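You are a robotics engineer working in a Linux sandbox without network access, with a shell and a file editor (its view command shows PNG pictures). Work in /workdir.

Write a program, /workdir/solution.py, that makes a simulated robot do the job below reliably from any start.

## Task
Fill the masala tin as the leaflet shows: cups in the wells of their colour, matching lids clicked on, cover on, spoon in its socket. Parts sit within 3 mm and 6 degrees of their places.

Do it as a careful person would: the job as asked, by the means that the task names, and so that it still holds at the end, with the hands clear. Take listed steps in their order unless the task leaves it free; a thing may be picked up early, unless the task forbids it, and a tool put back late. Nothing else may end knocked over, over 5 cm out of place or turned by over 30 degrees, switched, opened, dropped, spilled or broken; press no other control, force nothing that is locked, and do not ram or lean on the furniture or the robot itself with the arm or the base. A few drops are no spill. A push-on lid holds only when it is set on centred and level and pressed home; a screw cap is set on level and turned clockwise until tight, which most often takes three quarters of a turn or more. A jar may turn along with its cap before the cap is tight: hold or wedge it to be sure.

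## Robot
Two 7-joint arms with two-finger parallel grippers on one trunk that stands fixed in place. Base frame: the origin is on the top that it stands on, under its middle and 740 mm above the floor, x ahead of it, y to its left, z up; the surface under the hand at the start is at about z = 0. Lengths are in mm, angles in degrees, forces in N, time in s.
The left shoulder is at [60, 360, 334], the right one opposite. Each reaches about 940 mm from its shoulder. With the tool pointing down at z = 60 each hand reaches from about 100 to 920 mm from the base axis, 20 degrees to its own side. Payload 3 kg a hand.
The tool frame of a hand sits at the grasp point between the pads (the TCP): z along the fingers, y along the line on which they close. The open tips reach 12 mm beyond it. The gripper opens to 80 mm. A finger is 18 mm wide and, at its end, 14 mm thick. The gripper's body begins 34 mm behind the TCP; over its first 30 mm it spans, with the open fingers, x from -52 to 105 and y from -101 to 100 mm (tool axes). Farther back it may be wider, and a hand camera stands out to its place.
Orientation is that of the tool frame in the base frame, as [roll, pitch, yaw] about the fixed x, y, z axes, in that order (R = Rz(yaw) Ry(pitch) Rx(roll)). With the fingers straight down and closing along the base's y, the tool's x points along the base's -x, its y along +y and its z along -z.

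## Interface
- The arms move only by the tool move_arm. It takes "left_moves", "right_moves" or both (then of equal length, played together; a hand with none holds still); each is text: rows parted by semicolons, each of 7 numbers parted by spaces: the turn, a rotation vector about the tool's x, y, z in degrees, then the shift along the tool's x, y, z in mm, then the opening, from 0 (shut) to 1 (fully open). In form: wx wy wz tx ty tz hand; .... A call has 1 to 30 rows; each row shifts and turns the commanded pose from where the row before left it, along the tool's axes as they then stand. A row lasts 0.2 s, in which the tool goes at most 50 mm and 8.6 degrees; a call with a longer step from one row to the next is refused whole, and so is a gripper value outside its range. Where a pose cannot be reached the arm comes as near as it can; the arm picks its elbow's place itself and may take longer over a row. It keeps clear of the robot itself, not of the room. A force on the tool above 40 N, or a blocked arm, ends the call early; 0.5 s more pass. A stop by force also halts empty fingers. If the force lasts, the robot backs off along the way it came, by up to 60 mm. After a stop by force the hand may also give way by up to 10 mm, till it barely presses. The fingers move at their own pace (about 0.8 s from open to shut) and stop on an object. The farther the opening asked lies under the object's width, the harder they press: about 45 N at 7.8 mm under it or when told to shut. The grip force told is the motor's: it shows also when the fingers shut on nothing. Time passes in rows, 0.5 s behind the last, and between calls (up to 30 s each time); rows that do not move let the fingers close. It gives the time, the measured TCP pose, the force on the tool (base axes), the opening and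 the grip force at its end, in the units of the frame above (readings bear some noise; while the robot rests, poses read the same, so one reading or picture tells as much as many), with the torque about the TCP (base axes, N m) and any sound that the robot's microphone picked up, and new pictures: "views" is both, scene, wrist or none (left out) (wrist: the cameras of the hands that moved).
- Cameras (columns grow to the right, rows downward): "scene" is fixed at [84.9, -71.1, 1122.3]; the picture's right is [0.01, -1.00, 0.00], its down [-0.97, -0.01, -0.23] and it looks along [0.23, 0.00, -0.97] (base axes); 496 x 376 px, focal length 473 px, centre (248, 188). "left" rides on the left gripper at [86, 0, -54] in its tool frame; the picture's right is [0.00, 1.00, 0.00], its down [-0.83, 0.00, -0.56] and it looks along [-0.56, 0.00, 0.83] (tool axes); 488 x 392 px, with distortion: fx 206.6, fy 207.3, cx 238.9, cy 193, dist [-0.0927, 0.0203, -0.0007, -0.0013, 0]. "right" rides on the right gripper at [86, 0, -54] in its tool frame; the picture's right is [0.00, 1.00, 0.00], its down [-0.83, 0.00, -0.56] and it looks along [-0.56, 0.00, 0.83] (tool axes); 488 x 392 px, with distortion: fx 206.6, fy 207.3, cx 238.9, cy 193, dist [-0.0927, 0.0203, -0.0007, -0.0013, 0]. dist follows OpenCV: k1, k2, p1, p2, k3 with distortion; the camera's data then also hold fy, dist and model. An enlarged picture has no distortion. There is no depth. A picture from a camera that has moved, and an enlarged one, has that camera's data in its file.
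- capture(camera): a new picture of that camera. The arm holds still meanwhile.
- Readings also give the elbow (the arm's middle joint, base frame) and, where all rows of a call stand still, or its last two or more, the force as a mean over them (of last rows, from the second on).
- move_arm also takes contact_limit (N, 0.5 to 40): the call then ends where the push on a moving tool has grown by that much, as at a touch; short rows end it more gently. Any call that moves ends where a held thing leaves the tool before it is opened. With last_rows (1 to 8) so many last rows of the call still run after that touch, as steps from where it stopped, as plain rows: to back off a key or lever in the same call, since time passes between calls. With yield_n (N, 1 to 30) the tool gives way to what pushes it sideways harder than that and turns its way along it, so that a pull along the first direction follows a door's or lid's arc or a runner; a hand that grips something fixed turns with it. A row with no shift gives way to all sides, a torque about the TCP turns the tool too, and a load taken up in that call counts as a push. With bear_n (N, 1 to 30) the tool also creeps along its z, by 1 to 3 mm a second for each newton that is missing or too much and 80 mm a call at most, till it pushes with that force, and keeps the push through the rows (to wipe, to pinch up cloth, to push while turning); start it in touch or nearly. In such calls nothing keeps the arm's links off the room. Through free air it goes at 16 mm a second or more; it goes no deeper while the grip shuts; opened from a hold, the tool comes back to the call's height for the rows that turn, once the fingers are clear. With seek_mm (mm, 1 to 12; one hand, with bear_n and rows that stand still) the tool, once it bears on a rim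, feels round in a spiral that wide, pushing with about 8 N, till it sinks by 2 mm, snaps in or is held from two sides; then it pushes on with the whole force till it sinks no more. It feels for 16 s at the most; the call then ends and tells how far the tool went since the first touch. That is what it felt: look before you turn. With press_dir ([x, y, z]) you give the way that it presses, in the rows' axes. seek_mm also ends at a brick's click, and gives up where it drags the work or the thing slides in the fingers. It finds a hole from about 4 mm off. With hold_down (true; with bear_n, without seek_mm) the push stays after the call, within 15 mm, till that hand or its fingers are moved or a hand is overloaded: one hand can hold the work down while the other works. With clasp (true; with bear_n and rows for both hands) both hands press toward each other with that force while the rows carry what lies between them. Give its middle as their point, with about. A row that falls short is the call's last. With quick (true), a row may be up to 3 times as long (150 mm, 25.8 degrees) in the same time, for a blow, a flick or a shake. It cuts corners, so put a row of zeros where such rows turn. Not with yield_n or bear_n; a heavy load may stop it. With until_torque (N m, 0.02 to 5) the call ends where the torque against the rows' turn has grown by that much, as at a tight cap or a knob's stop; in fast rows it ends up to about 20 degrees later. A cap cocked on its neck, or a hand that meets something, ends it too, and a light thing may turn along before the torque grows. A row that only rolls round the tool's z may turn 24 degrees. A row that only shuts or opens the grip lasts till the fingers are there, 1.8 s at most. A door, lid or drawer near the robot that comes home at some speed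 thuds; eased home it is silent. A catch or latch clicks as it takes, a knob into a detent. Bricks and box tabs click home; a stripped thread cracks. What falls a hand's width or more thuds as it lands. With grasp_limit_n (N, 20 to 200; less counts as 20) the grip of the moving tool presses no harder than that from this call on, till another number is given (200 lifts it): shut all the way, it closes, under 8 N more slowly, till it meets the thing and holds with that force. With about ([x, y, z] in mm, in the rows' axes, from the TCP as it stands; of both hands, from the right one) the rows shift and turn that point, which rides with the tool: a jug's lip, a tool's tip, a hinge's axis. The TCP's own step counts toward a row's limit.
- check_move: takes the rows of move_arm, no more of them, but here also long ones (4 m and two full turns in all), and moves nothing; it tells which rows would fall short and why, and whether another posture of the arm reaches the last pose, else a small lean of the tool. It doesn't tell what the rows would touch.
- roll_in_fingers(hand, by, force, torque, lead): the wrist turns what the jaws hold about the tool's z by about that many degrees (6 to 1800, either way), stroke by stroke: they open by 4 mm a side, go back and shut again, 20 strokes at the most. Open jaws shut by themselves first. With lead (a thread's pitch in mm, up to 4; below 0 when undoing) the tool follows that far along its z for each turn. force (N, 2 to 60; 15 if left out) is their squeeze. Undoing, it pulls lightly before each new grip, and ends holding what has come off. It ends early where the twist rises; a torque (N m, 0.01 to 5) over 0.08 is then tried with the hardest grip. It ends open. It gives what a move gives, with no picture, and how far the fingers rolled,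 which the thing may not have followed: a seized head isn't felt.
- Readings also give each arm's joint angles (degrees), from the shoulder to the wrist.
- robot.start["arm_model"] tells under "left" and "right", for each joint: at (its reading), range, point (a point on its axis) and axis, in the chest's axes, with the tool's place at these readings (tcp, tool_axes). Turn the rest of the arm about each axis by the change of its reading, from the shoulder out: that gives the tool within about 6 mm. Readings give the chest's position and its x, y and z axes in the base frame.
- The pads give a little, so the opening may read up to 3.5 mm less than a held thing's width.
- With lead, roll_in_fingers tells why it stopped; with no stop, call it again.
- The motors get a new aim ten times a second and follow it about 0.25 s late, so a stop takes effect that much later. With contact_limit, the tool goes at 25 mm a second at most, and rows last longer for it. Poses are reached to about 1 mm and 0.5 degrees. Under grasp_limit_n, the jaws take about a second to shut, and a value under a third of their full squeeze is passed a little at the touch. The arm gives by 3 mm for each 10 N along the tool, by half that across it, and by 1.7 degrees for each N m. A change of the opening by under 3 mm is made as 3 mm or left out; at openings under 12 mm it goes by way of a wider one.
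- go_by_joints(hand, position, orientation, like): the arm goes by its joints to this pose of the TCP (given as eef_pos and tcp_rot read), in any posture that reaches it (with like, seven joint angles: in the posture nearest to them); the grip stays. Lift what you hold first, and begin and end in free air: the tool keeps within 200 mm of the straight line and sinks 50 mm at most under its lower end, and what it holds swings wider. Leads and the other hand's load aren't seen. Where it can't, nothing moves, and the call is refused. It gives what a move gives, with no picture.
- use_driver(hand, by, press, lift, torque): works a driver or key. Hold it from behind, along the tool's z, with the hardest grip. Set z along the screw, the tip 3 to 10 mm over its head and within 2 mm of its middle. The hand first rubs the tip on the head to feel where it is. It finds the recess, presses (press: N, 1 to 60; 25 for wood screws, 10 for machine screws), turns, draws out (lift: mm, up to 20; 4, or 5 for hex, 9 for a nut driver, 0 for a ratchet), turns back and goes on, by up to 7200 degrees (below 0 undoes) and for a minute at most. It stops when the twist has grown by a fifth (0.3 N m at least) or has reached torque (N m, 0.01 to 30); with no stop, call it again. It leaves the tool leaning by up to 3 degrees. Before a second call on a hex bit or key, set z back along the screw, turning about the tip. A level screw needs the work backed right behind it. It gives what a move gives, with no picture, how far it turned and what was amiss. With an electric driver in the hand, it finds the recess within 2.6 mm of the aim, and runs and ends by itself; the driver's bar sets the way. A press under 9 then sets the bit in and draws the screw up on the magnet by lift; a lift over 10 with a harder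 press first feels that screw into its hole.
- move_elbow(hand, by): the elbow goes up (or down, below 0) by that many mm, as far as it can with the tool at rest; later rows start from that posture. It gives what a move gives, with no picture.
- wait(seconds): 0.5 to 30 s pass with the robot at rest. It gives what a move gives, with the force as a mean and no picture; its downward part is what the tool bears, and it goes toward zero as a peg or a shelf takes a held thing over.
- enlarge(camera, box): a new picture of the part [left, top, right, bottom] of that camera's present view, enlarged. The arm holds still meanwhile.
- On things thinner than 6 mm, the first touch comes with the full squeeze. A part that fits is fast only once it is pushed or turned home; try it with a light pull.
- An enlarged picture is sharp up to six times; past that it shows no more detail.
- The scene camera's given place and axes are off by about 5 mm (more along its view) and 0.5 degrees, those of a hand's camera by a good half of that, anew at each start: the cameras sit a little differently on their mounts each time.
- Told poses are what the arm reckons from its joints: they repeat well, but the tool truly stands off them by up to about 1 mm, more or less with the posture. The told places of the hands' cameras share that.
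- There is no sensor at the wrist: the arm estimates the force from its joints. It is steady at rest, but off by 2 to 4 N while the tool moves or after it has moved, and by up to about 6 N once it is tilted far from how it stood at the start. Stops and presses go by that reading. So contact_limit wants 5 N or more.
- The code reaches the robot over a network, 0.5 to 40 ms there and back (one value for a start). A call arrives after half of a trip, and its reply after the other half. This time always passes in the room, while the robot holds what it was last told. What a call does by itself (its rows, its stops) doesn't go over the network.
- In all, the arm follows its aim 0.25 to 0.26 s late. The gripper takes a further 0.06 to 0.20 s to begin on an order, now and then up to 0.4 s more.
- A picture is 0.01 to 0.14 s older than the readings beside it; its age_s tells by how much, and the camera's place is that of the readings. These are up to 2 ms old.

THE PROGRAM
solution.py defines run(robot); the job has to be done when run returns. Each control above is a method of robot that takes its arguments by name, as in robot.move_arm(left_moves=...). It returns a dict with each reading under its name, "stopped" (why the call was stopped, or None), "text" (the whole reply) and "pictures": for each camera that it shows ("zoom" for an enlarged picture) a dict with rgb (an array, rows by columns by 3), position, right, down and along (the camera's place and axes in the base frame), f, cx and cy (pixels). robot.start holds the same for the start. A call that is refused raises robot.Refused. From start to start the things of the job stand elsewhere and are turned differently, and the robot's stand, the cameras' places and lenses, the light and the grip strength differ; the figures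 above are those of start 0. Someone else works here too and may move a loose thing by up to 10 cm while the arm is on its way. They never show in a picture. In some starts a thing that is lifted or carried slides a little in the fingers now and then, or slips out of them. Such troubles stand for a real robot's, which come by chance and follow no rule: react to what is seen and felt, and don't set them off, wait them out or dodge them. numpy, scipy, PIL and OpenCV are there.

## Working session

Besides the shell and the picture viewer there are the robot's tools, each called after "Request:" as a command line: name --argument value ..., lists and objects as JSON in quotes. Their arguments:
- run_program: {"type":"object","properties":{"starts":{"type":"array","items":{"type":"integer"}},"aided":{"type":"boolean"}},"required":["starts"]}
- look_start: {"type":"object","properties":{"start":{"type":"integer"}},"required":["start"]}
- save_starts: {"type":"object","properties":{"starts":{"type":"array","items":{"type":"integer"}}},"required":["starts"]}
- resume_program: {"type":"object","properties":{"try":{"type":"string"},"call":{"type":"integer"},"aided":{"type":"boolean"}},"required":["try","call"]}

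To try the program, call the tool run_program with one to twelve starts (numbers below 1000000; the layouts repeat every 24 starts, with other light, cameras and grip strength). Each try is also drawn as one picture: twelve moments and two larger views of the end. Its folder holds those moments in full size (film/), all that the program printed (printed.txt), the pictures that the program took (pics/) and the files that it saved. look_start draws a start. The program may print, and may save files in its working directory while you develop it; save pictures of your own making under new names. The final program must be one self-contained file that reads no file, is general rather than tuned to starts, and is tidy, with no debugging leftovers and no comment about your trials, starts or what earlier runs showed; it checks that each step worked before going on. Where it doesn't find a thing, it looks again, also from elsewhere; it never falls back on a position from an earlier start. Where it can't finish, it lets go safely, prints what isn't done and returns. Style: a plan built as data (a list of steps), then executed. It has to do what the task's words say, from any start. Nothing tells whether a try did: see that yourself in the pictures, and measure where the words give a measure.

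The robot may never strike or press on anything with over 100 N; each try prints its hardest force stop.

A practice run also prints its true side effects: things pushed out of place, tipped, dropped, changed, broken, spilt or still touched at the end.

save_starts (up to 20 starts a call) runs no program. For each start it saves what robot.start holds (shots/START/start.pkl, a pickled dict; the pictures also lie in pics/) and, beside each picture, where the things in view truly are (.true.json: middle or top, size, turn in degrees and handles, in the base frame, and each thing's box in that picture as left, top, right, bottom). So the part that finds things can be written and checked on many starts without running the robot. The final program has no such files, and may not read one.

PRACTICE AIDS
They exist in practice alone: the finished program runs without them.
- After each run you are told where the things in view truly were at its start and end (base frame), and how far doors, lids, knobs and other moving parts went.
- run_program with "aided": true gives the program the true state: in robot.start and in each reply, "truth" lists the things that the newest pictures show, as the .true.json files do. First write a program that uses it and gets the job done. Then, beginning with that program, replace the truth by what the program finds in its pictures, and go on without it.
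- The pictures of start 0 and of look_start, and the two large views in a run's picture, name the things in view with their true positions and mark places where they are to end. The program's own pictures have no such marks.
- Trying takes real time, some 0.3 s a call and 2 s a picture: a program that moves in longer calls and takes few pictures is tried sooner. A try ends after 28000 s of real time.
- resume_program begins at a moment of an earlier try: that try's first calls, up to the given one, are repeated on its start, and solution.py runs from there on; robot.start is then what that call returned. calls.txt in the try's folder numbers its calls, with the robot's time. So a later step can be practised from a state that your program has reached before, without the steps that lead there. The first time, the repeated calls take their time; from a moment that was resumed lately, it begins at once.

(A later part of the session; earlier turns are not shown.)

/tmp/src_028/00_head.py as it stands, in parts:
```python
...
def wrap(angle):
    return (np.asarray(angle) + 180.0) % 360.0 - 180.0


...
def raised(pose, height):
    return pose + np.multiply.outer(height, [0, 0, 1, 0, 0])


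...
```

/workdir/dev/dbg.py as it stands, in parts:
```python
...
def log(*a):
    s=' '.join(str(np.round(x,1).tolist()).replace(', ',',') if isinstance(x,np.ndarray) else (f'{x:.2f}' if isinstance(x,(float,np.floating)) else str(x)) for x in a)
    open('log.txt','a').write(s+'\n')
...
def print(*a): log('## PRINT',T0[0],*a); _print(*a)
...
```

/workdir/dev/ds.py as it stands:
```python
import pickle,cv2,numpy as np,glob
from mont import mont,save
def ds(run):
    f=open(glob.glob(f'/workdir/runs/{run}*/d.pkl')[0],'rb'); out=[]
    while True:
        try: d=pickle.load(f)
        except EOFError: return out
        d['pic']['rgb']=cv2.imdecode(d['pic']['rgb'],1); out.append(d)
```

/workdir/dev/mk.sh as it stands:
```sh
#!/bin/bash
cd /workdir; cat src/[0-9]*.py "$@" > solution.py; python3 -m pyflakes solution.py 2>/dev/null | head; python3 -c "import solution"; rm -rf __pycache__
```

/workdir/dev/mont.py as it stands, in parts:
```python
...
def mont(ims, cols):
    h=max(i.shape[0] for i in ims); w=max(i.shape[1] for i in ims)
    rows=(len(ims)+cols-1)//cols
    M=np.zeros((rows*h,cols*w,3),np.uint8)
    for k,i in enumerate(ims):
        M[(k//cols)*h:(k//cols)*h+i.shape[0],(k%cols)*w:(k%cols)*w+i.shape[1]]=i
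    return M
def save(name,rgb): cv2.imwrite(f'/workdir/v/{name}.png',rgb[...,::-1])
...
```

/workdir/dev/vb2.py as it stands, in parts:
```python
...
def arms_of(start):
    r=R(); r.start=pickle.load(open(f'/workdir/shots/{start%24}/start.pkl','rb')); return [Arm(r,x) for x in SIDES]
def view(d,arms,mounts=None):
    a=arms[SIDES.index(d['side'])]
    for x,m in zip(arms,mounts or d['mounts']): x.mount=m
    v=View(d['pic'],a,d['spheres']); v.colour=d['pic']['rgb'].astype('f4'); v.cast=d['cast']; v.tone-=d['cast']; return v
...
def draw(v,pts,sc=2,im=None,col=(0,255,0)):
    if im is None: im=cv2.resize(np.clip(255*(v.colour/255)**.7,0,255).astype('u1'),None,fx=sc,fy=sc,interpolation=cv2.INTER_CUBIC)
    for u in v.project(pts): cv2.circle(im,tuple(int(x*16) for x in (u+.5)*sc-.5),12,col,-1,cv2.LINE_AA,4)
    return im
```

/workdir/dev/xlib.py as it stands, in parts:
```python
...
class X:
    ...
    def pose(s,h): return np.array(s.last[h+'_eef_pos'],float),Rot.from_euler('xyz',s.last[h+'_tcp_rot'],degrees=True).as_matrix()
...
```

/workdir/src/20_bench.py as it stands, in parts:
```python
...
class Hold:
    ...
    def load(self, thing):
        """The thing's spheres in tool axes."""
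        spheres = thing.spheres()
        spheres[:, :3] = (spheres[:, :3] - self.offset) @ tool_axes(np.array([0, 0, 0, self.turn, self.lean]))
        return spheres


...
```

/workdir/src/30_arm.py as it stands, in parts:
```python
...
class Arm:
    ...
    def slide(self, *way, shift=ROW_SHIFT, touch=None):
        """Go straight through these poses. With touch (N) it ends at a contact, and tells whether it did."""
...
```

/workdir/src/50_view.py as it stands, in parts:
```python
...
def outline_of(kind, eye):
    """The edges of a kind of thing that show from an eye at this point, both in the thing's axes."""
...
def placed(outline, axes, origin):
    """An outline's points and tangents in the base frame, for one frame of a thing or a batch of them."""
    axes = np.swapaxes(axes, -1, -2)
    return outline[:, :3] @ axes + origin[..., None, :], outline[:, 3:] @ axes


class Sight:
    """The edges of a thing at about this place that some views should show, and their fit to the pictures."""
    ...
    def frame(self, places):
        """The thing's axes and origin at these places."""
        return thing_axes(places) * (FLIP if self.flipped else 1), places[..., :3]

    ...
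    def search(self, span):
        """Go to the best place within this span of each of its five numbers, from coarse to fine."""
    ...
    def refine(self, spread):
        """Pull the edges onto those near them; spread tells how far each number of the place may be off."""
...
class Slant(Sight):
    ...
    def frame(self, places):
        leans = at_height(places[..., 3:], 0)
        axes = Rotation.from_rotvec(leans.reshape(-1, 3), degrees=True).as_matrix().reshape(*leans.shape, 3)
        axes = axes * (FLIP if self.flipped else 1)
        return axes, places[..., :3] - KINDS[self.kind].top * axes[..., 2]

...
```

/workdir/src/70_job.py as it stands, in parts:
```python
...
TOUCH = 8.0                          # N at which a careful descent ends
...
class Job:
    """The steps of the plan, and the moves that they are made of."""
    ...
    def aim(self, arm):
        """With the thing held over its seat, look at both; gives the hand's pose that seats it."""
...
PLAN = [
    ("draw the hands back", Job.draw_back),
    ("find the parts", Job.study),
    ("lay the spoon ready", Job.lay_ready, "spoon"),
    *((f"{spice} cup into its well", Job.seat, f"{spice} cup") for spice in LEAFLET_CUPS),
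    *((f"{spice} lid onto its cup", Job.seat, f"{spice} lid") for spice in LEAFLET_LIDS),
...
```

Request:
run_program --starts '[41,42,43,44,45,46,47,50]' --aided true

```text
start 41: the program ran to its end; ended at 696 s after 499 calls; force stops 2, the hardest at 56 N; side effects: none; picture: runs/030_start41/film.png
truly, at the start (base frame, mm): masala tin base middle [366.0, 84.0, 18.0], turned -87.0 degrees; masala cup middle [403.0, 377.0, 21.0], turned -37.0 degrees; turmeric cup middle [226.0, 278.0, 21.0], turned 104.0 degrees; chilli cup middle [223.0, 506.0, 21.0], turned -166.0 degrees; fennel cup middle [431.0, 283.0, 21.0], turned 14.0 degrees; mustard cup middle [558.0, 229.0, 21.0], turned -131.0 degrees; cumin cup middle [544.0, 308.0, 21.0], turned 172.0 degrees; coriander cup middle [308.0, 388.0, 21.0], turned -63.0 degrees; masala tin cover middle [442.0, -250.0, 43.0], turned 7.0 degrees; spice spoon middle [539.0, 112.0, 6.0], turned -134.0 degrees; masala lid middle [184.0, -19.0, 12.0], turned -171.0 degrees; turmeric lid middle [528.0, 426.0, 12.0], turned -130.0 degrees; chilli lid middle [433.0, 453.0, 12.0], turned -92.0 degrees; fennel lid middle [248.0, -99.0, 12.0], turned -109.0 degrees; mustard lid middle [443.0, 548.0, 12.0], turned -74.0 degrees; cumin lid middle [161.0, -251.0, 12.0], turned 80.0 degrees
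truly, at the end (base frame, mm): masala tin base middle [366.0, 86.0, 18.0], turned -87.0 degrees; masala cup middle [365.0, 101.0, 25.0], turned -39.0 degrees; turmeric cup middle [434.0, 105.0, 25.0], turned 178.0 degrees; chilli cup middle [403.0, 44.0, 25.0], turned 166.0 degrees; fennel cup middle [335.0, 39.0, 25.0], turned -30.0 degrees; mustard cup middle [297.0, 97.0, 25.0], turned -84.0 degrees; coriander cup middle [396.0, 163.0, 25.0], turned -44.0 degrees; masala tin cover middle [365.0, 99.0, 59.0], turned 27.0 degrees; spice spoon middle [373.0, -32.0, 57.0], turned -88.0 degrees; masala lid middle [365.0, 101.0, 52.0], turned -173.0 degrees; turmeric lid middle [434.0, 105.0, 52.0], turned -135.0 degrees; chilli lid middle [403.0, 44.0, 52.0], turned -90.0 degrees; fennel lid middle [335.0, 39.0, 52.0], turned -107.0 degrees; mustard lid middle [297.0, 97.0, 52.0], turned -71.0 degrees
cumin cup into its well: the cumin cup isn't where it was
The masala tin is filled and closed.

start 42: the program ran to its end; ended at 787 s after 541 calls; force stops 1, the hardest at 40 N; side effects: none; picture: runs/030_start42/film.png
truly, at the start (base frame, mm): masala tin base middle [359.0, -141.0, 18.0], turned -90.0 degrees; masala cup middle [368.0, 160.0, 21.0], turned 103.0 degrees; turmeric cup middle [511.0, 97.0, 21.0], turned 42.0 degrees; chilli cup middle [276.0, 255.0, 21.0], turned -108.0 degrees; fennel cup middle [298.0, 73.0, 21.0], turned 72.0 degrees; mustard cup middle [173.0, 206.0, 21.0], turned -60.0 degrees; cumin cup middle [365.0, 351.0, 21.0], turned -75.0 degrees; coriander cup middle [603.0, 220.0, 21.0], turned -136.0 degrees; masala tin cover middle [493.0, -439.0, 43.0], turned -89.0 degrees; spice spoon middle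 [533.0, -102.0, 6.0], turned 167.0 degrees; masala lid middle [247.0, -471.0, 12.0], turned 102.0 degrees; turmeric lid middle [286.0, 177.0, 12.0], turned -169.0 degrees; chilli lid middle [195.0, 111.0, 12.0], turned -35.0 degrees; fennel lid middle [80.0, -109.0, 12.0], turned 28.0 degrees; mustard lid middle [472.0, 238.0, 12.0], turned -85.0 degrees; cumin lid middle [179.0, -251.0, 12.0], turned 1.0 degrees
truly, at the end (base frame, mm): masala tin base middle [359.0, -141.0, 18.0], turned -90.0 degrees; masala cup middle [360.0, -127.0, 25.0], turned 101.0 degrees; turmeric cup middle [427.0, -127.0, 25.0], turned 128.0 degrees; chilli cup middle [392.0, -187.0, 25.0], turned -108.0 degrees; fennel cup middle [325.0, -186.0, 25.0], turned 58.0 degrees; mustard cup middle [291.0, -125.0, 25.0], turned -17.0 degrees; cumin cup middle [326.0, -67.0, 25.0], turned -46.0 degrees; coriander cup middle [395.0, -68.0, 25.0], turned 178.0 degrees; masala tin cover middle [360.0, -126.0, 59.0], turned -89.0 degrees; spice spoon middle [358.0, -258.0, 57.0], turned -91.0 degrees; masala lid middle [360.0, -127.0, 52.0], turned 101.0 degrees; turmeric lid middle [427.0, -127.0, 52.0], turned -172.0 degrees; chilli lid middle [392.0, -187.0, 52.0], turned -35.0 degrees; fennel lid middle [325.0, -186.0, 52.0], turned 28.0 degrees; mustard lid middle [291.0, -125.0, 52.0], turned -85.0 degrees; cumin lid middle [326.0, -67.0, 52.0], turned 15.0 degrees
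spoon into its socket: the spoon wouldn't go home
The masala tin is filled and closed.

start 43: the program ran to its end; ended at 829 s after 555 calls; force stops 0; side effects: none; picture: runs/030_start43/film.png
truly, at the start (base frame, mm): masala tin base middle [341.0, 18.0, 18.0], turned -92.0 degrees; masala cup middle [425.0, 302.0, 21.0], turned -148.0 degrees; turmeric cup middle [119.0, 26.0, 21.0], turned 34.0 degrees; chilli cup middle [308.0, 375.0, 21.0], turned -70.0 degrees; fennel cup middle [346.0, 505.0, 21.0], turned -116.0 degrees; mustard cup middle [649.0, 308.0, 21.0], turned 6.0 degrees; cumin cup middle [343.0, 245.0, 21.0], turned -117.0 degrees; coriander cup middle [549.0, 326.0, 21.0], turned -173.0 degrees; masala tin cover middle [462.0, -286.0, 43.0], turned -171.0 degrees; spice spoon middle [518.0, 43.0, 6.0], turned -139.0 degrees; masala lid middle [288.0, -177.0, 12.0], turned 89.0 degrees; turmeric lid middle [521.0, 248.0, 12.0], turned -165.0 degrees; chilli lid middle [155.0, 196.0, 12.0], turned -43.0 degrees; fennel lid middle [165.0, -225.0, 12.0], turned -180.0 degrees; mustard lid middle [433.0, 408.0, 12.0], turned -148.0 degrees; cumin lid middle [242.0, -356.0, 12.0], turned 40.0 degrees
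truly, at the end (base frame, mm): masala tin base middle [341.0, 18.0, 18.0], turned -92.0 degrees; masala cup middle [343.0, 32.0, 25.0], turned -150.0 degrees; turmeric cup middle [412.0, 30.0, 25.0], turned 48.0 degrees; chilli cup middle [374.0, -28.0, 25.0], turned -28.0 degrees; fennel cup middle [305.0, -26.0, 25.0], turned 152.0 degrees; mustard cup middle [273.0, 37.0, 25.0], turned 34.0 degrees; coriander cup middle [378.0, 90.0, 25.0], turned 138.0 degrees; masala tin cover middle [342.0, 34.0, 59.0], turned -173.0 degrees; spice spoon middle [336.0, -98.0, 57.0], turned -93.0 degrees; masala lid middle [343.0, 32.0, 52.0], turned 87.0 degrees; turmeric lid middle [412.0, 30.0, 52.0], turned -167.0 degrees; chilli lid middle [374.0, -28.0, 52.0], turned -76.0 degrees; fennel lid middle [305.0, -26.0, 52.0], turned -172.0 degrees; mustard lid middle [273.0, 37.0, 52.0], turned -150.0 degrees; cumin lid middle [310.0, 94.0, 52.0], turned 37.0 degrees; coriander lid middle [378.0, 90.0, 52.0], turned 26.0 degrees
turmeric cup into its well: the turmeric cup isn't where it was
The masala tin is filled and closed.

start 44: the program ran to its end; ended at 669 s after 465 calls; force stops 1, the hardest at 40 N; side effects: none; picture: runs/030_start44/film.png
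truly, at the start (base frame, mm): masala tin base middle [370.0, -96.0, 18.0], turned -92.0 degrees; masala cup middle [535.0, 82.0, 21.0], turned -176.0 degrees; turmeric cup middle [43.0, 234.0, 21.0], turned 156.0 degrees; chilli cup middle [374.0, 338.0, 21.0], turned 109.0 degrees; fennel cup middle [201.0, 213.0, 21.0], turned -69.0 degrees; mustard cup middle [421.0, 182.0, 21.0], turned -46.0 degrees; cumin cup middle [533.0, 354.0, 21.0], turned 18.0 degrees; coriander cup middle [425.0, 92.0, 21.0], turned 116.0 degrees; masala tin cover middle [444.0, -492.0, 43.0], turned -119.0 degrees; spice spoon middle [549.0, -43.0, 6.0], turned 169.0 degrees; masala lid middle [433.0, -280.0, 12.0], turned -97.0 degrees; turmeric lid middle [292.0, 208.0, 12.0], turned -126.0 degrees; chilli lid middle [167.0, -27.0, 12.0], turned -107.0 degrees; fennel lid middle [206.0, -298.0, 12.0], turned -77.0 degrees; mustard lid middle [183.0, 114.0, 12.0], turned 113.0 degrees; cumin lid middle [135.0, -162.0, 12.0], turned 93.0 degrees
truly, at the end (base frame, mm): masala tin base middle [370.0, -96.0, 18.0], turned -92.0 degrees; masala cup middle [371.0, -81.0, 25.0], turned -178.0 degrees; turmeric cup middle [439.0, -85.0, 25.0], turned 80.0 degrees; chilli cup middle [404.0, -142.0, 25.0], turned 139.0 degrees; fennel cup middle [334.0, -140.0, 25.0], turned -101.0 degrees; mustard cup middle [302.0, -79.0, 25.0], turned 27.0 degrees; cumin cup middle [339.0, -21.0, 25.0], turned 18.0 degrees; coriander cup middle [406.0, -24.0, 25.0], turned 84.0 degrees; masala tin cover middle [372.0, -81.0, 59.0], turned -121.0 degrees; spice spoon middle [366.0, -212.0, 57.0], turned -92.0 degrees; masala lid middle [371.0, -81.0, 52.0], turned -98.0 degrees; turmeric lid middle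 [439.0, -85.0, 52.0], turned -128.0 degrees; chilli lid middle [404.0, -142.0, 52.0], turned -109.0 degrees; fennel lid middle [334.0, -140.0, 52.0], turned -64.0 degrees; mustard lid middle [302.0, -79.0, 52.0], turned 112.0 degrees; cumin lid middle [339.0, -21.0, 52.0], turned 91.0 degrees
mustard cup into its well: the mustard cup isn't where it was
The masala tin is filled and closed.

start 45: the program ran to its end; ended at 716 s after 501 calls; force stops 0; side effects: none; picture: runs/030_start45/film.png
truly, at the start (base frame, mm): masala tin base middle [337.0, -54.0, 18.0], turned -95.0 degrees; masala cup middle [460.0, 402.0, 21.0], turned 113.0 degrees; turmeric cup middle [263.0, 198.0, 21.0], turned 15.0 degrees; chilli cup middle [510.0, 199.0, 21.0], turned 81.0 degrees; fennel cup middle [377.0, 267.0, 21.0], turned -139.0 degrees; mustard cup middle [49.0, 150.0, 21.0], turned -50.0 degrees; cumin cup middle [488.0, -250.0, 21.0], turned 34.0 degrees; coriander cup middle [508.0, 114.0, 21.0], turned 167.0 degrees; masala tin cover middle [474.0, -429.0, 43.0], turned -81.0 degrees; spice spoon middle [555.0, -10.0, 6.0], turned -155.0 degrees; masala lid middle [295.0, -257.0, 12.0], turned -2.0 degrees; turmeric lid middle [248.0, 385.0, 12.0], turned -98.0 degrees; chilli lid middle [143.0, 238.0, 12.0], turned -35.0 degrees; fennel lid middle [140.0, -246.0, 12.0], turned 124.0 degrees; mustard lid middle [296.0, 306.0, 12.0], turned -71.0 degrees; cumin lid middle [146.0, -79.0, 12.0], turned 26.0 degrees
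truly, at the end (base frame, mm): masala tin base middle [337.0, -54.0, 18.0], turned -95.0 degrees; masala cup middle [339.0, -40.0, 25.0], turned 109.0 degrees; turmeric cup middle [407.0, -47.0, 25.0], turned 85.0 degrees; chilli cup middle [368.0, -103.0, 25.0], turned 90.0 degrees; fennel cup middle [299.0, -95.0, 25.0], turned -174.0 degrees; mustard cup middle [269.0, -34.0, 25.0], turned 15.0 degrees; cumin cup middle [311.0, 22.0, 25.0], turned 29.0 degrees; coriander cup middle [379.0, 16.0, 25.0], turned 133.0 degrees; masala tin cover middle [340.0, -40.0, 59.0], turned -86.0 degrees; spice spoon middle [326.0, -171.0, 57.0], turned -81.0 degrees; masala lid middle [339.0, -40.0, 52.0], turned -7.0 degrees; turmeric lid middle [407.0, -47.0, 52.0], turned -118.0 degrees; chilli lid middle [368.0, -103.0, 52.0], turned -40.0 degrees; fennel lid middle [299.0, -95.0, 52.0], turned 104.0 degrees; mustard lid middle [269.0, -34.0, 52.0], turned -76.0 degrees; cumin lid middle [311.0, 22.0, 52.0], turned 20.0 degrees
mustard cup into its well: the mustard cup slipped
The masala tin is filled and closed.

start 46: the program ran to its end; ended at 757 s after 496 calls; force stops 0; side effects: none; picture: runs/030_start46/film.png
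truly, at the start (base frame, mm): masala tin base middle [343.0, -175.0, 18.0], turned -91.0 degrees; masala cup middle [307.0, 288.0, 21.0], turned -64.0 degrees; turmeric cup middle [571.0, 173.0, 21.0], turned 155.0 degrees; chilli cup middle [121.0, 27.0, 21.0], turned 119.0 degrees; fennel cup middle [456.0, 64.0, 21.0], turned -30.0 degrees; mustard cup middle [88.0, 222.0, 21.0], turned 178.0 degrees; cumin cup middle [503.0, -42.0, 21.0], turned -8.0 degrees; coriander cup middle [359.0, 47.0, 21.0], turned 53.0 degrees; masala tin cover middle [428.0, -493.0, 43.0], turned -15.0 degrees; spice spoon middle [550.0, -167.0, 6.0], turned -138.0 degrees; masala lid middle [224.0, -435.0, 12.0], turned 152.0 degrees; turmeric lid middle [169.0, -161.0, 12.0], turned 70.0 degrees; chilli lid middle [348.0, 166.0, 12.0], turned -19.0 degrees; fennel lid middle [173.0, -277.0, 12.0], turned 155.0 degrees; mustard lid middle [418.0, 268.0, 12.0], turned 130.0 degrees; cumin lid middle [150.0, -642.0, 12.0], turned 123.0 degrees
truly, at the end (base frame, mm): masala tin base middle [342.0, -174.0, 18.0], turned -92.0 degrees; masala cup middle [342.0, -160.0, 25.0], turned 84.0 degrees; turmeric cup middle [411.0, -161.0, 25.0], turned -131.0 degrees; chilli cup middle [375.0, -222.0, 25.0], turned -178.0 degrees; fennel cup middle [307.0, -217.0, 25.0], turned -62.0 degrees; mustard cup middle [275.0, -156.0, 25.0], turned -109.0 degrees; cumin cup middle [310.0, -98.0, 25.0], turned 50.0 degrees; coriander cup middle [378.0, -102.0, 25.0], turned 33.0 degrees; masala tin cover middle [343.0, -159.0, 59.0], turned -17.0 degrees; spice spoon middle [337.0, -291.0, 57.0], turned -92.0 degrees; masala lid middle [342.0, -159.0, 52.0], turned 166.0 degrees; turmeric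 lid middle [411.0, -161.0, 52.0], turned 67.0 degrees; chilli lid middle [375.0, -222.0, 52.0], turned -19.0 degrees; fennel lid middle [307.0, -217.0, 52.0], turned 152.0 degrees; mustard lid middle [275.0, -156.0, 52.0], turned 128.0 degrees; cumin lid middle [310.0, -98.0, 52.0], turned 106.0 degrees
chilli cup into its well: the chilli cup isn't where it was
The masala tin is filled and closed.

start 47: the program ran to its end; ended at 722 s after 498 calls; force stops 1, the hardest at 40 N; side effects: none; picture: runs/030_start47/film.png
truly, at the start (base frame, mm): masala tin base middle [370.0, -226.0, 18.0], turned -89.0 degrees; masala cup middle [553.0, -80.0, 21.0], turned 22.0 degrees; turmeric cup middle [566.0, 62.0, 21.0], turned -79.0 degrees; chilli cup middle [129.0, 193.0, 21.0], turned 116.0 degrees; fennel cup middle [330.0, -33.0, 21.0], turned -78.0 degrees; mustard cup middle [435.0, -10.0, 21.0], turned 84.0 degrees; cumin cup middle [445.0, 286.0, 21.0], turned -84.0 degrees; coriander cup middle [445.0, 81.0, 21.0], turned 81.0 degrees; masala tin cover middle [479.0, -579.0, 43.0], turned -174.0 degrees; spice spoon middle [532.0, -291.0, 6.0], turned -143.0 degrees; masala lid middle [179.0, -324.0, 12.0], turned -55.0 degrees; turmeric lid middle [279.0, 111.0, 12.0], turned -102.0 degrees; chilli lid middle [180.0, 0.0, 12.0], turned -58.0 degrees; fennel lid middle [273.0, -525.0, 12.0], turned 134.0 degrees; mustard lid middle [449.0, 164.0, 12.0], turned -99.0 degrees; cumin lid middle [270.0, -431.0, 12.0], turned -72.0 degrees
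truly, at the end (base frame, mm): masala tin base middle [366.0, -223.0, 18.0], turned -91.0 degrees; masala cup middle [367.0, -209.0, 25.0], turned 22.0 degrees; turmeric cup middle [436.0, -211.0, 25.0], turned -170.0 degrees; chilli cup middle [399.0, -269.0, 25.0], turned 160.0 degrees; fennel cup middle [330.0, -268.0, 25.0], turned -80.0 degrees; mustard cup middle [298.0, -206.0, 25.0], turned -3.0 degrees; cumin cup middle [333.0, -148.0, 25.0], turned -71.0 degrees; coriander cup middle [402.0, -150.0, 25.0], turned 49.0 degrees; masala tin cover middle [368.0, -209.0, 59.0], turned -177.0 degrees; spice spoon middle [364.0, -340.0, 57.0], turned -91.0 degrees; masala lid middle [367.0, -209.0, 52.0], turned -56.0 degrees; turmeric lid middle [436.0, -211.0, 52.0], turned -103.0 degrees; chilli lid middle [399.0, -269.0, 52.0], turned -60.0 degrees; fennel lid middle [330.0, -268.0, 52.0], turned 165.0 degrees; mustard lid middle [298.0, -206.0, 52.0], turned -100.0 degrees; cumin lid middle [333.0, -148.0, 52.0], turned -72.0 degrees
cover onto the tin: not where it was: cover
The masala tin is filled and closed.

start 50: the program ran to its end; ended at 712 s after 493 calls; force stops 0; side effects: none; picture: runs/030_start50/film.png
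truly, at the start (base frame, mm): masala tin base middle [306.0, -226.0, 18.0], turned -83.0 degrees; masala cup middle [405.0, 168.0, 21.0], turned -110.0 degrees; turmeric cup middle [365.0, 5.0, 21.0], turned 81.0 degrees; chilli cup middle [364.0, 253.0, 21.0], turned -16.0 degrees; fennel cup middle [510.0, -64.0, 21.0], turned -177.0 degrees; mustard cup middle [125.0, 12.0, 21.0], turned 179.0 degrees; cumin cup middle [454.0, 27.0, 21.0], turned -38.0 degrees; coriander cup middle [540.0, 87.0, 21.0], turned -60.0 degrees; masala tin cover middle [427.0, -556.0, 43.0], turned 177.0 degrees; spice spoon middle [512.0, -195.0, 6.0], turned -153.0 degrees; masala lid middle [493.0, -330.0, 12.0], turned 115.0 degrees; turmeric lid middle [189.0, 168.0, 12.0], turned -117.0 degrees; chilli lid middle [225.0, -29.0, 12.0], turned 51.0 degrees; mustard lid middle [224.0, 282.0, 12.0], turned -139.0 degrees; cumin lid middle [232.0, -555.0, 12.0], turned 8.0 degrees; coriander lid middle [211.0, 78.0, 12.0], turned -124.0 degrees
truly, at the end (base frame, mm): masala tin base middle [306.0, -226.0, 18.0], turned -83.0 degrees; masala cup middle [305.0, -212.0, 25.0], turned -104.0 degrees; turmeric cup middle [374.0, -203.0, 25.0], turned 11.0 degrees; chilli cup middle [346.0, -268.0, 25.0], turned -11.0 degrees; fennel cup middle [278.0, -276.0, 25.0], turned 175.0 degrees; mustard cup middle [237.0, -220.0, 25.0], turned 139.0 degrees; cumin cup middle [264.0, -156.0, 25.0], turned 12.0 degrees; coriander cup middle [332.0, -149.0, 25.0], turned -85.0 degrees; masala tin cover middle [306.0, -213.0, 59.0], turned 153.0 degrees; spice spoon middle [321.0, -343.0, 57.0], turned -85.0 degrees; masala lid middle [305.0, -212.0, 52.0], turned 121.0 degrees; turmeric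 lid middle [374.0, -203.0, 52.0], turned -112.0 degrees; chilli lid middle [346.0, -268.0, 52.0], turned 57.0 degrees; fennel lid middle [278.0, -276.0, 52.0], turned -36.0 degrees; mustard lid middle [237.0, -220.0, 52.0], turned -117.0 degrees; cumin lid middle [264.0, -156.0, 52.0], turned 45.0 degrees
The masala tin is filled and closed.
```

```bash
cd /workdir; for s in 41 42 43 44 45 46 47 50; do echo "== $s"; grep -h -e '^##' -e 'passed its limit' -e 'lower False' runs/030_start$s/log.txt | cut -c1-210; done; awk '/# STEP spoon/{p=1} p' runs/030_start45/log.txt | cut -c1-200
```

```text
== 41
      r move 220.20 [412.1,320.5,56.0,495.1,-15.1] F [-0.1,-0.5,-1.0] w 44.20 {'contact_limit': 8.0} ['stopped in row 10 (right hand): the force on the tool passed its limit at 40 N (the readings are from after
##  confirm cumin cup False 0.10 0.46 by [6.7,3.9,0.0,0.0] err [79.5 -3.3  0. ] tilt 0
## PRINT 316.10 cumin cup into its well: the cumin cup isn't where it was
## fallen cumin cup True 4 33s [466.4,308.8,0.0,0.0,0.0] true ([465.0, 310.0, 21.0], [0.0, 42.0], 0, True)
      l move 613.60 [296.8,96.1,63.0,707.1,0.4] F [1.0,0.2,-0.3] w 13.40 {'bear_n': 28} ['heard: snap', 'stopped in row 3 (left hand): the force on the tool passed its limit at 56 N (the readings are from after
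## PRINT 695.80 The masala tin is filled and closed.
== 42
      l move 296.80 [291.2,-125.7,36.3,359.5,0.1] F [0.5,0.4,-2.0] w 48.00 {'contact_limit': 8.0} ['stopped in row 7 (left hand): the force on the tool passed its limit at 40 N (the readings are from after the 
## SLID in hand False [0.87, 0.36, 0.55] [0.1,2.5,3.2,0.0,1.3] err [-0.   3.5  3.3] tilt 0
#  lower False dz 28.53 dxy [-2.2,5.1] snap False
#  lower False dz 28.78 dxy [0.4,5.8] snap False
#  lower False dz 28.54 dxy [-3.9,4.8] snap False
## PRINT 711.80 spoon into its socket: the spoon wouldn't go home
## PRINT 786.60 The masala tin is filled and closed.
== 43
##  confirm turmeric cup False -0.00 1.07 by [-0.9,-5.3,0.0,0.0] err [-1.2 80.9  0. ] tilt 0
## PRINT 254.80 turmeric cup into its well: the turmeric cup isn't where it was
## fallen turmeric cup True 4 13s [118.7,-56.8,-2.6,7.3,4.3] true ([120.0, -55.0, 21.0], [0.0, 42.0], 0, True)
## fallen turmeric cup True 4 16s [119.3,-54.8,-0.0,0.0,0.0] true ([120.0, -55.0, 21.0], [0.0, 42.0], 0, True)
## PRINT 829.20 The masala tin is filled and closed.
== 44
##  confirm mustard cup False -0.01 0.58 by [-3.5,5.4,0.0,0.0] err [ 4.9 86.   0. ] tilt 0
## PRINT 299.80 mustard cup into its well: the mustard cup isn't where it was
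## fallen mustard cup True 4 32s [416.2,95.5,0.0,0.0,0.0] true ([416.0, 96.0, 21.0], [0.0, 42.0], 0, True)
      l move 418.40 [334.5,-140.4,63.0,643.2,0.8] F [-0.6,1.3,2.0] w 13.60 {'bear_n': 28} ['heard: snap', 'stopped in row 8 (left hand): the force on the tool passed its limit at 40 N (the readings are from aft
## PRINT 668.90 The masala tin is filled and closed.
== 45
## PRINT 258.40 mustard cup into its well: the mustard cup slipped
## fallen mustard cup True 2 15s [48.5,158.8,-0.0,0.0,0.0] true ([49.0, 160.0, 21.0], [0.0, 42.0], 0, True)
## PRINT 715.70 The masala tin is filled and closed.
== 46
##  confirm chilli cup False 0.02 0.67 by [4.1,2.1,0.0,0.0] err [-85.   10.8   0. ] tilt 0
## PRINT 149.00 chilli cup into its well: the chilli cup isn't where it was
## fallen chilli cup True 4 32s [204.6,16.6,-0.0,0.0,0.0] true ([205.0, 16.0, 21.0], [0.0, 42.0], 0, True)
## PRINT 757.00 The masala tin is filled and closed.
== 47
      r move 491.40 [368.5,-210.1,63.1,464.5,2.6] F [-0.4,-0.5,4.0] w 13.30 {'bear_n': 28} ['heard: snap', 'stopped in row 6 (right hand): the force on the tool passed its limit at 40 N (the readings are from a
##  confirm cover False 0.05 0.00 by [8.7,-7.2,0.0,0.0] err [-60.5 -41.5   0. ] tilt 0
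## PRINT 607.80 cover onto the tin: not where it was: cover
## fallen cover True 4 17s [540.6,-538.8,0.0,0.0,0.0] true ([539.0, -538.0, 43.0], [0.0, 86.0], 0, True)
## PRINT 721.60 The masala tin is filled and closed.
== 50
## SLID in hand False [0.89, 0.45, 0.61] [-0.3,-0.6,3.9,0.0,-7.7] err [-0.7 -0.   3.9] tilt 1
## PRINT 712.00 The masala tin is filled and closed.
# STEP spoon into its socket 655.20
#  take spoon right [554.3,2.0,6.0,279.6,0.0] lean 0.00 turn 0.00 h 319.64 merit 41.74 to [450.0,-25.7,205.7,450.0,-45.0]
      r move 656.40 [341.0,-39.3,123.9,744.5,-0.2] F [-0.6,0.4,-0.6] w 45.90  
      r go_b 658.30 [554.8,2.4,104.3,679.6,0.2] F [-0.8,0.0,0.4] w 45.90  
      pic 121
      pic 122
    confirm spoon True 0.79 0.06 by [-0.5,-0.0,0.0,-2.2] err [ 0.4 -0.4  0. ] tilt 90.0 yaw -155.0
      r move 659.50 [553.5,1.4,103.1,679.7,0.1] F [-0.1,-0.5,1.3] w 45.90  
      r move 662.40 [553.6,1.5,43.5,679.7,0.2] F [-0.9,1.1,0.8] w 45.90 {'contact_limit': 8.0} 
      pic 123
    confirm spoon True 0.82 0.05 by [0.2,-0.9,0.0,-0.7] err [ 0.5 -1.3  0. ] tilt 90.0 yaw -155.0
      r move 664.20 [553.3,0.7,13.6,679.7,-0.2] F [-1.0,0.1,0.7] w 45.90 {'contact_limit': 8.0} 
      r move 665.90 [553.3,0.8,13.7,679.7,-0.2] F [-1.0,0.1,0.8] w 10.50  
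      r move 666.80 [553.3,0.7,13.7,679.7,-0.2] F [-1.0,0.0,0.5] w 20.50  
      r move 667.70 [553.3,0.8,13.6,679.7,-0.2] F [-1.0,0.1,0.6] w 10.50  
      r move 668.80 [552.8,0.9,77.2,679.7,-0.2] F [-0.1,0.5,-1.9] w 10.50  
      r move 674.30 [449.4,-26.2,205.3,809.7,-44.8] F [1.9,0.0,0.4] w 10.50  
      pic 124
      pic 125
      l move 675.50 [340.2,499.1,599.7,385.0,0.1] F [1.9,0.3,-0.5] w 52.40  
      l go_b 678.70 [449.9,69.4,288.2,449.5,45.4] F [0.8,1.7,1.7] w 52.40  
      pic 126
      pic 127
    in hand False [0.68, 0.52, 0.68] [0.4,-0.4,-0.2,0.0,-0.9] err [-0.1  0.7  0.8] tilt 45.0 yaw 90.0
      l move 683.10 [450.4,14.0,236.3,449.6,44.4] F [0.9,2.5,1.5] w 52.40 {'contact_limit': 8.0} 
      l move 684.30 [450.3,14.1,236.2,449.6,44.4] F [0.3,2.5,1.5] w 21.10  
      r move 685.40 [449.6,-25.9,205.0,810.1,-44.8] F [2.0,0.2,1.4] w 46.20  
      r move 687.30 [449.1,-118.0,297.3,810.2,-44.8] F [1.4,1.4,2.4] w 46.20  
      r go_b 689.20 [452.8,-359.3,104.5,762.3,23.3] F [0.2,0.0,-0.7] w 46.20  
      r go_b 692.40 [339.6,-499.9,599.6,695.0,-0.2] F [0.6,0.4,0.2] w 46.20  
      l move 699.10 [337.8,-154.6,195.3,282.1,4.3] F [2.4,0.1,-1.1] w 20.20  
      l move 700.20 [326.8,-171.8,190.6,264.9,0.0] F [1.4,-0.2,-0.4] w 20.20  
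      pic 128
      pic 129
    in hand False [0.68, 0.62, 0.56] [0.0,0.2,-0.7,0.0,-0.3] err [-0.2  0.1  0.9] tilt 1.0 yaw -82.0
    confirm tin True 0.76 0.00 by [1.5,1.4,0.0,-0.3] err [1.7 0.7 0. ] tilt 0
      l move 701.20 [326.9,-171.7,190.8,265.0,0.0] F [1.6,-0.1,-0.4] w 20.20  
      l move 704.10 [326.9,-171.4,132.5,265.0,0.0] F [3.1,0.0,-0.1] w 20.20 {'contact_limit': 8.0} 
      l move 707.80 [327.0,-171.4,96.2,265.0,0.1] F [2.3,1.2,5.4] w 20.20 {'contact_limit': 8.0} 
#  lower True dz 0.99 dxy [0.2,-0.4] snap False
      l move 709.70 [326.9,-171.4,96.1,265.0,0.0] F [2.7,0.2,0.7] w 29.40  
      l move 710.60 [326.6,-171.4,123.6,265.0,0.0] F [2.9,0.0,-1.0] w 29.40  
      pic 130
#   is_home spoon True 0.79 [-0.6,1.3] err [ 0.9  0.8 -0.5] tilt 0.0 yaw -81.0
# STEP hands clear 710.60
      l go_b 713.30 [554.5,267.8,432.5,335.5,2.0] F [1.9,0.7,-0.6] w 29.40  
      l go_b 715.70 [339.7,500.1,599.8,384.9,-0.1] F [2.9,0.9,0.0] w 29.40  
## PRINT 715.70 The masala tin is filled and closed.
# END 715.70 ['tin:[1.7 0.7 0. ] tilt 0', 'cover:[-0.1  1.1  0. ] tilt 0', 'spoon:[ 0.9  0.8 -0.5] tilt 0.0 yaw -81.0']
```

```bash
cd /workdir && for d in runs/030* runs/025* runs/029_start28; do echo -n "$d: "; awk '/# STEP spoon/{p=1} p' $d/log.txt | awk '/in hand/{printf "[%s] ", $NF} / w [12][0-9]\./{for(i=1;i<=NF;i++) if($i=="w" && $(i+1)!=last){printf "%s%s ", $1, $(i+1); last=$(i+1)}} /is_home/{printf "yaw %s", $NF}' | cut -c1-170; echo; done | grep -v '^$'; awk '/# STEP spoon/{p=1} p' runs/030_start42/log.txt | grep -v pic | cut -c1-220 | head -42
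```

```text
runs/030_start41: r10.60 r20.60 r10.60 [90.0] l21.30 [-88.0] yaw -88.0
runs/030_start42: r10.50 r20.70 r10.50 [91.0] l21.30 [-89.0] l21.60 [-87.0] [-83.0] l20.40 l29.40 r10.50 r20.40 r10.50 [90.0] l21.30 [-91.0] yaw -91.0
runs/030_start43: r10.50 r20.50 r10.50 [90.0] l21.40 [-93.0] yaw -93.0
runs/030_start44: r10.40 [90.0] l21.20 [-92.0] yaw -92.0
runs/030_start45: r10.50 r20.50 r10.50 [90.0] l21.10 l20.20 [-82.0] l29.40 yaw -81.0
runs/030_start46: r10.20 r20.40 r10.20 [90.0] l21.00 [-92.0] yaw -92.0
runs/030_start47: r10.40 [91.0] l21.50 [-91.0] yaw -91.0
runs/030_start50: r10.50 r20.60 r10.50 [90.0] l21.20 [-84.0] l21.40 yaw -85.0
runs/025_start26: r10.60 r20.50 r10.60 [91.0] l21.40 [-83.0] 
runs/025_start27: 
runs/025_start28: 
runs/025_start31: 
runs/025_start32: r10.40 r20.30 r10.40 [90.0] l21.30 [-89.0] l21.60 [-88.0] 
runs/025_start33: r10.50 [90.0] l21.40 [-88.0] 
runs/025_start34: r10.60 [90.0] l21.30 [-91.0] l21.60 [-92.0] l22.00 
runs/025_start35: r10.40 r20.40 r10.40 [90.0] l21.20 [-91.0] 
runs/029_start28: r10.40 [90.0] l21.50 [-92.0] yaw -92.0
# STEP spoon into its socket 588.30
#  take spoon right [539.6,-89.6,6.0,241.6,0.0] lean 0.00 turn 0.00 h 221.58 merit 43.71 to [450.0,-25.7,205.7,90.0,-45.0]
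      r move 589.70 [358.7,-126.7,121.7,389.4,0.2] F [-0.3,0.6,0.0] w 46.20  
      r go_b 595.00 [539.0,-89.9,104.1,221.5,0.0] F [-0.2,1.2,0.5] w 46.20  
    confirm spoon True 0.81 0.19 by [-0.9,-2.7,0.0,-2.2] err [-0.7 -1.   0. ] tilt 90.0 yaw 167.0
      r move 596.10 [539.4,-91.8,104.2,221.5,0.1] F [0.6,0.4,2.2] w 46.20  
      r move 599.00 [539.4,-91.4,44.0,221.5,0.1] F [-0.6,0.3,0.4] w 46.20 {'contact_limit': 8.0} 
    confirm spoon True 0.77 0.18 by [-1.3,-0.7,0.0,-1.1] err [-2.2 -1.6  0. ] tilt 90.0 yaw 167.0
      r move 600.90 [537.4,-92.0,13.9,221.5,0.1] F [0.8,0.7,1.0] w 46.20 {'contact_limit': 8.0} 
      r move 602.00 [537.3,-92.0,13.9,221.5,0.1] F [0.8,0.7,1.0] w 10.50  
      r move 602.90 [537.3,-92.0,13.8,221.5,0.1] F [0.8,0.7,1.0] w 20.70  
      r move 603.80 [537.3,-92.0,13.8,221.5,0.1] F [0.8,0.7,1.0] w 10.50  
      r move 605.10 [538.6,-92.9,107.5,221.5,0.0] F [0.6,0.8,-1.0] w 10.50  
      r move 610.60 [450.3,-26.4,206.3,90.3,-45.0] F [-0.6,-0.4,-0.1] w 10.50  
      l move 612.60 [339.7,500.2,600.1,385.1,0.0] F [0.4,0.4,0.9] w 53.40  
      l go_b 615.00 [449.6,68.3,290.2,450.2,45.1] F [-2.6,2.1,-0.9] w 53.40  
    in hand False [0.42, 0.28, 0.44] [-0.1,-3.0,-0.2,0.0,-0.0] err [ 0.1 -0.6  1.8] tilt 45.0 yaw 91.0
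      l move 619.50 [450.4,11.4,236.7,450.3,44.6] F [-0.7,-1.1,0.0] w 53.40 {'contact_limit': 8.0} 
      l move 620.60 [450.1,11.6,236.6,450.8,44.6] F [-2.2,2.4,-0.7] w 21.30  
      r move 621.70 [450.6,-26.5,206.3,90.3,-45.0] F [-0.7,0.1,-0.2] w 45.60  
      r move 623.60 [450.4,-119.0,298.5,90.2,-45.0] F [1.8,0.4,-0.8] w 45.60  
      r go_b 627.00 [339.3,-500.5,600.1,-25.2,0.0] F [1.9,1.9,0.0] w 45.60  
      l move 633.60 [370.0,-231.8,193.2,287.2,4.0] F [-1.8,0.4,-1.7] w 21.30  
      l move 634.70 [361.6,-257.7,188.7,270.6,-0.1] F [-0.6,0.2,0.3] w 21.30  
    in hand False [0.44, 0.61, 0.56] [0.6,-0.2,-0.5,0.0,-0.8] err [-0.8  1.  -0.3] tilt 1.0 yaw -89.0
    confirm tin True 0.80 0.00 by [-1.1,0.7,0.0,-0.7] err [0.1 1.7 0. ] tilt 0
      l move 635.70 [358.2,-257.7,188.9,270.7,0.9] F [-0.2,-0.4,-0.3] w 21.30  
      l move 638.60 [358.4,-256.7,128.2,270.6,0.9] F [-0.2,-0.3,-1.2] w 21.30 {'contact_limit': 8.0} 
      l move 639.90 [358.5,-257.2,126.8,270.7,0.9] F [0.0,0.1,1.6] w 21.30 {'contact_limit': 8.0} ["stopped in row 4 (left hand): the force on the tool changed by as much as was asked; the commanded pose now lies on the 
      l move 657.00 [353.9,-254.1,123.2,270.6,0.3] F [-3.8,-1.2,6.4] w 21.60 {'bear_n': 12, 'seek_mm': 5} ['the left tool went since the first touch: [-4.4, 4.1, -3.6]']
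      l move 658.30 [354.5,-252.7,123.0,270.7,0.6] F [-1.5,-1.2,3.3] w 21.60 {'bear_n': 2} 
#  lower False dz 28.53 dxy [-2.2,5.1] snap False
      l move 660.20 [356.3,-257.6,189.4,270.7,0.6] F [-1.2,1.2,0.7] w 21.60  
    in hand False [0.94, 0.45, 0.43] [1.2,-2.7,0.0,0.0,0.1] err [-0.9  1.8 -2.5] tilt 4.0 yaw -87.0
    confirm tin True 0.79 0.00 by [-0.2,-0.1,0.0,0.0] err [-0.1  1.6  0. ] tilt 0
      l move 661.20 [355.2,-254.6,189.1,270.7,0.5] F [-1.7,-0.2,1.2] w 21.60  
      l move 664.10 [356.0,-254.8,129.7,270.6,0.6] F [0.6,1.2,0.0] w 21.60 {'contact_limit': 8.0} 
      l move 665.60 [354.9,-254.6,123.2,270.6,0.6] F [-1.4,0.0,2.3] w 21.60 {'contact_limit': 8.0} ["stopped in row 5 (left hand): the force on the tool changed by as much as was asked; the commanded pose now lies on the
      l move 682.70 [355.4,-250.9,123.2,270.3,0.6] F [-2.6,2.2,10.5] w 21.60 {'bear_n': 12, 'seek_mm': 5} ['the left tool went since the first touch: [0.4, 4.1, -0.1]']
      l move 684.00 [355.7,-249.4,123.2,270.4,0.6] F [-1.9,-0.9,-0.5] w 21.60 {'bear_n': 2} 
#  lower False dz 28.78 dxy [0.4,5.8] snap False
      l move 686.00 [354.8,-255.0,189.0,270.4,0.6] F [-0.6,-1.9,1.4] w 21.60  
```

```bash
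cd /workdir && cat > dev/s4.py <<'EOF'
from vb2 import *
import os
f='/tmp/aims.pkl'
if not os.path.exists(f):
    out=[]
    for run in sorted(glob.glob('/workdir/runs/030*'))+['/workdir/runs/029_start28']:
        D=[d for d in ds(run.split('/')[-1]) if d['tag'].startswith('spoon')]
        for i,d in enumerate(D):
            if d['zoom'] and d['held']=='spoon' and abs(d['pose'][4])<9: out.append((run[-11:],D[i-1],d))
            if d['things']['spoon'][1]: out.append((run[-11:],d))
    pickle.dump(out,open(f,'wb'))
ims=[]
for run,*dd in pickle.load(open(f,'rb')):
    A=arms_of(int(run[9:])); V=[view(d,A) for d in dd]
    if len(V)>1: V[1].tone-=dd[0]['cast']
    p=dd[-1]['things']['spoon'][0]; tr=dd[-1]['truth']['spoon']
    s=Sight(V,'spoon',p).search((3,3,0,0,0)).refine((2.5,2.5,.7,0,.7))
    t=Sight(V,'spoon',s.place).search((1.5,1.5,0,24,0)).refine((2.5,2.5,.7,15,.7))
    print(run,len(V),'true',wrap(tr['yaw']-p[3]).round(),f'{s.score:.2f} {t.score:.2f}',(t.place-p),s.lever[3])
    if run[-2:] in('45','42','41') and len(V)>1 and len(ims)<4:
        ax,o=s.frame(s.place); ims.append(draw(V[-1],placed(outline_of('spoon',(V[-1].eye-o)@ax),ax,o)[0],2)[300:,300:700])
    if run[-2:]=='45':
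        ax,o=s.frame(s.place); ims.append(draw(V[-1],placed(outline_of('spoon',(V[-1].eye-o)@ax),ax,o)[0],2)[300:,300:700])
save('a',mont(ims,6))
EOF
dev/py s4.py
```

```text
030_start41 2 true -0.0 0.55 0.56 [-0.6 -0.2 -0.9  1.9 -1. ] 0.5810852605110903
030_start41 1 true -1.0 0.37 0.35 [ -0.    0.1  -0.2 -14.4  -0.2] 0.5810833570938136
030_start42 2 true 1.0 0.61 0.64 [ 0.8 -1.1 -0.8  9.8 -1. ] 0.5810836906759371
030_start42 2 true 3.0 0.45 0.45 [ 1.3 -3.   0.1 -3.8  0.3] 0.5810804969401632
030_start42 2 true 7.0 0.43 0.42 [-3.4 -1.  -0.1  6.9  0.1] 0.5810859178207572
030_start42 2 true 0.0 0.64 0.64 [ 0.2 -1.2 -1.2 13.7 -1. ] 0.5810822375558607
030_start42 1 true -0.0 0.51 0.52 [-0.4 -1.1 -0.6 -1.3 -0.8] 0.5810809302892012
030_start43 2 true -0.0 0.75 0.75 [-0.8  0.4 -0.7 -8.  -0.6] 0.5810812533120352
030_start43 1 true -0.0 0.53 0.52 [-0.3 -1.5 -0.6 -0.8 -0.5] 0.5810784454748338
030_start44 2 true 0.0 0.74 0.75 [-0.2  1.6 -1.3  2.7 -1. ] 0.5810819422386784
030_start44 1 true 1.0 0.55 0.55 [ 0.3  0.4 -0.2  2.6  0.4] 0.5810747688459513
030_start45 2 true 13.0 0.62 0.67 [ 0.   0.4 -1.2 15.3 -0.5] 0.581076507673252
030_start45 1 true 15.0 0.47 0.51 [-0.6  0.7 -0.  12.1  0.1] 0.5810729905377212
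030_start46 2 true 1.0 0.56 0.61 [  0.2  -1.   -1.  -18.6  -1.1] 0.5810849890078649
030_start46 1 true 0.0 0.53 0.54 [-0.9 -2.4 -0.7 -2.6 -0.9] 0.5810858002498125
030_start47 2 true 1.0 0.56 0.57 [ 0.2  1.3 -0.2 18.6 -0.4] 0.5810892049200181
030_start47 1 true 1.0 0.38 0.38 [-0.   1.9 -0.2  7.3 -0.1] 0.5810853359575004
030_start50 2 true -0.0 0.51 0.55 [ -0.4   1.1  -0.7 -21.    0.1] 0.581078257880248
030_start50 1 true -1.0 0.34 0.34 [-1.   1.  -0.4 -0.7  0.2] 0.5810893772667374
029_start28 2 true -1.0 0.63 0.64 [-0.9 -0.9 -0.2  1.2 -0.4] 0.5810720446560756
029_start28 1 true -1.0 0.50 0.51 [-0.  -0.2 -0.6  0.4  0.2] 0.5810715116037373
```

View /workdir/v/a.png

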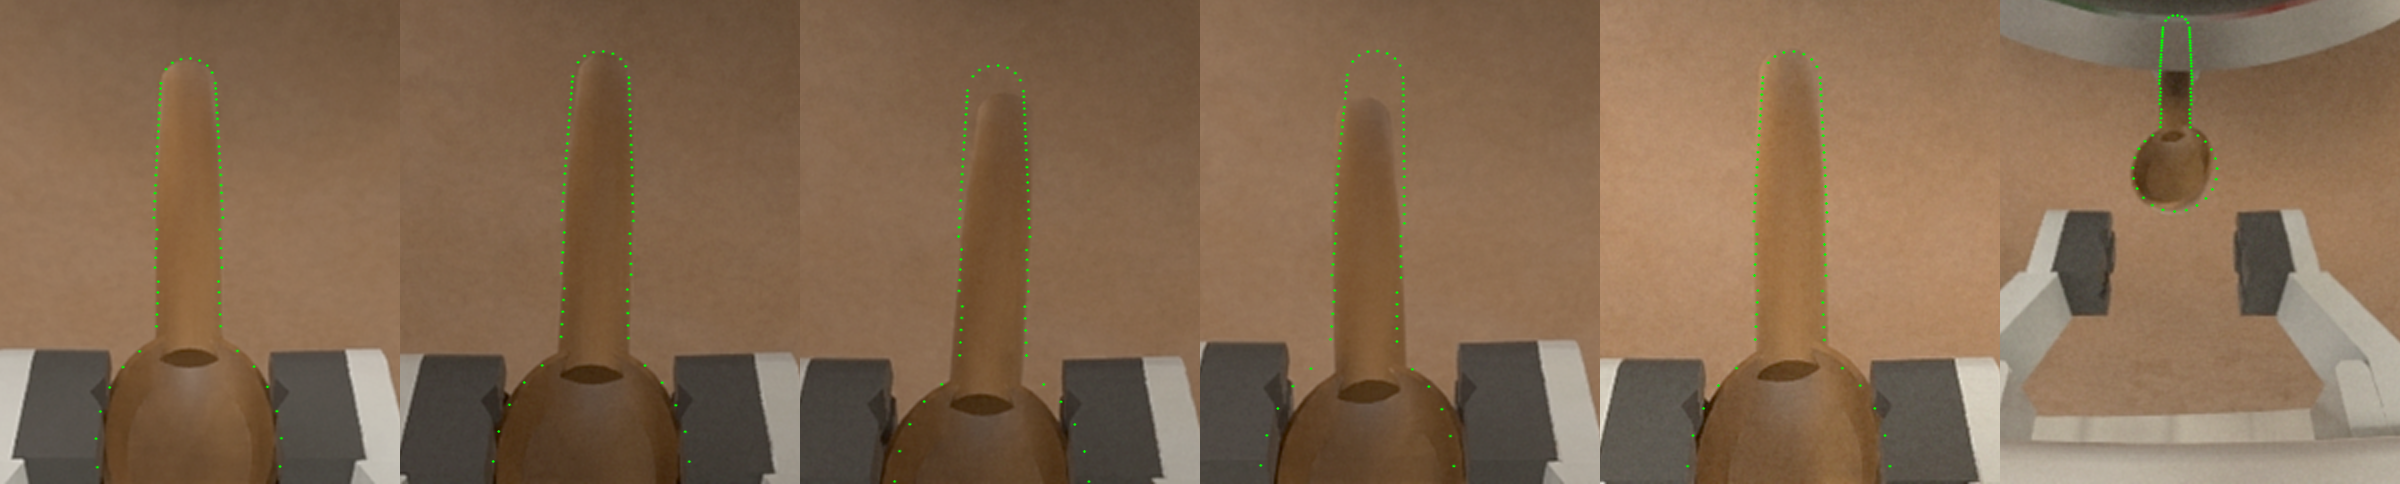

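```bash
cd /workdir && cat > dev/peck.py <<'EOF'

# ==== practice only: map where the spoon goes in
PLAN[3:17]=[]
_lower=Job.lower_in
def lower_in(self,arm,goal):
    if arm.held.kind!='spoon': return _lower(self,arm,goal)
    hold=arm.hold
    arm.slide(np.r_[goal[:2],arm.pose[2],goal[3:]],shift=20); arm.slide(raised(goal,36),shift=5,touch=TOUCH)
    g2=self.aim(arm); log('## second aim',g2-goal); arm.hold=hold
    def peck(d):
        g=goal+np.r_[d,0,0,0]; arm.slide(raised(g,35.5)); m=arm.measured.copy(); t=arm.slide(raised(g,22),shift=1.5,touch=6); z=arm.measured[2]-goal[2]; f=arm.force.copy()
        arm.slide(raised(g,35.5),shift=10); log('## peck',np.array(d,float),(m-goal)[:2],'IN ' if z<26 else 'out',z,f,arm.width); return z<26
    ok=[d for d in [(0,0),(0,1.5),(0,-1.5),(1.5,0),(-1.5,0),(0,3),(0,-3),(3,0),(-3,0),(0,0)] if peck(d)]
    g2=self.aim(arm); log('## third aim',g2-goal); arm.hold=hold
    return _lower(self,arm,goal+np.r_[np.mean(ok or [(0,0)],0),0,0,0])
Job.lower_in=lower_in
EOF
dev/mk.sh dev/dbg.py dev/peck.py
```

```text
(no output)
```

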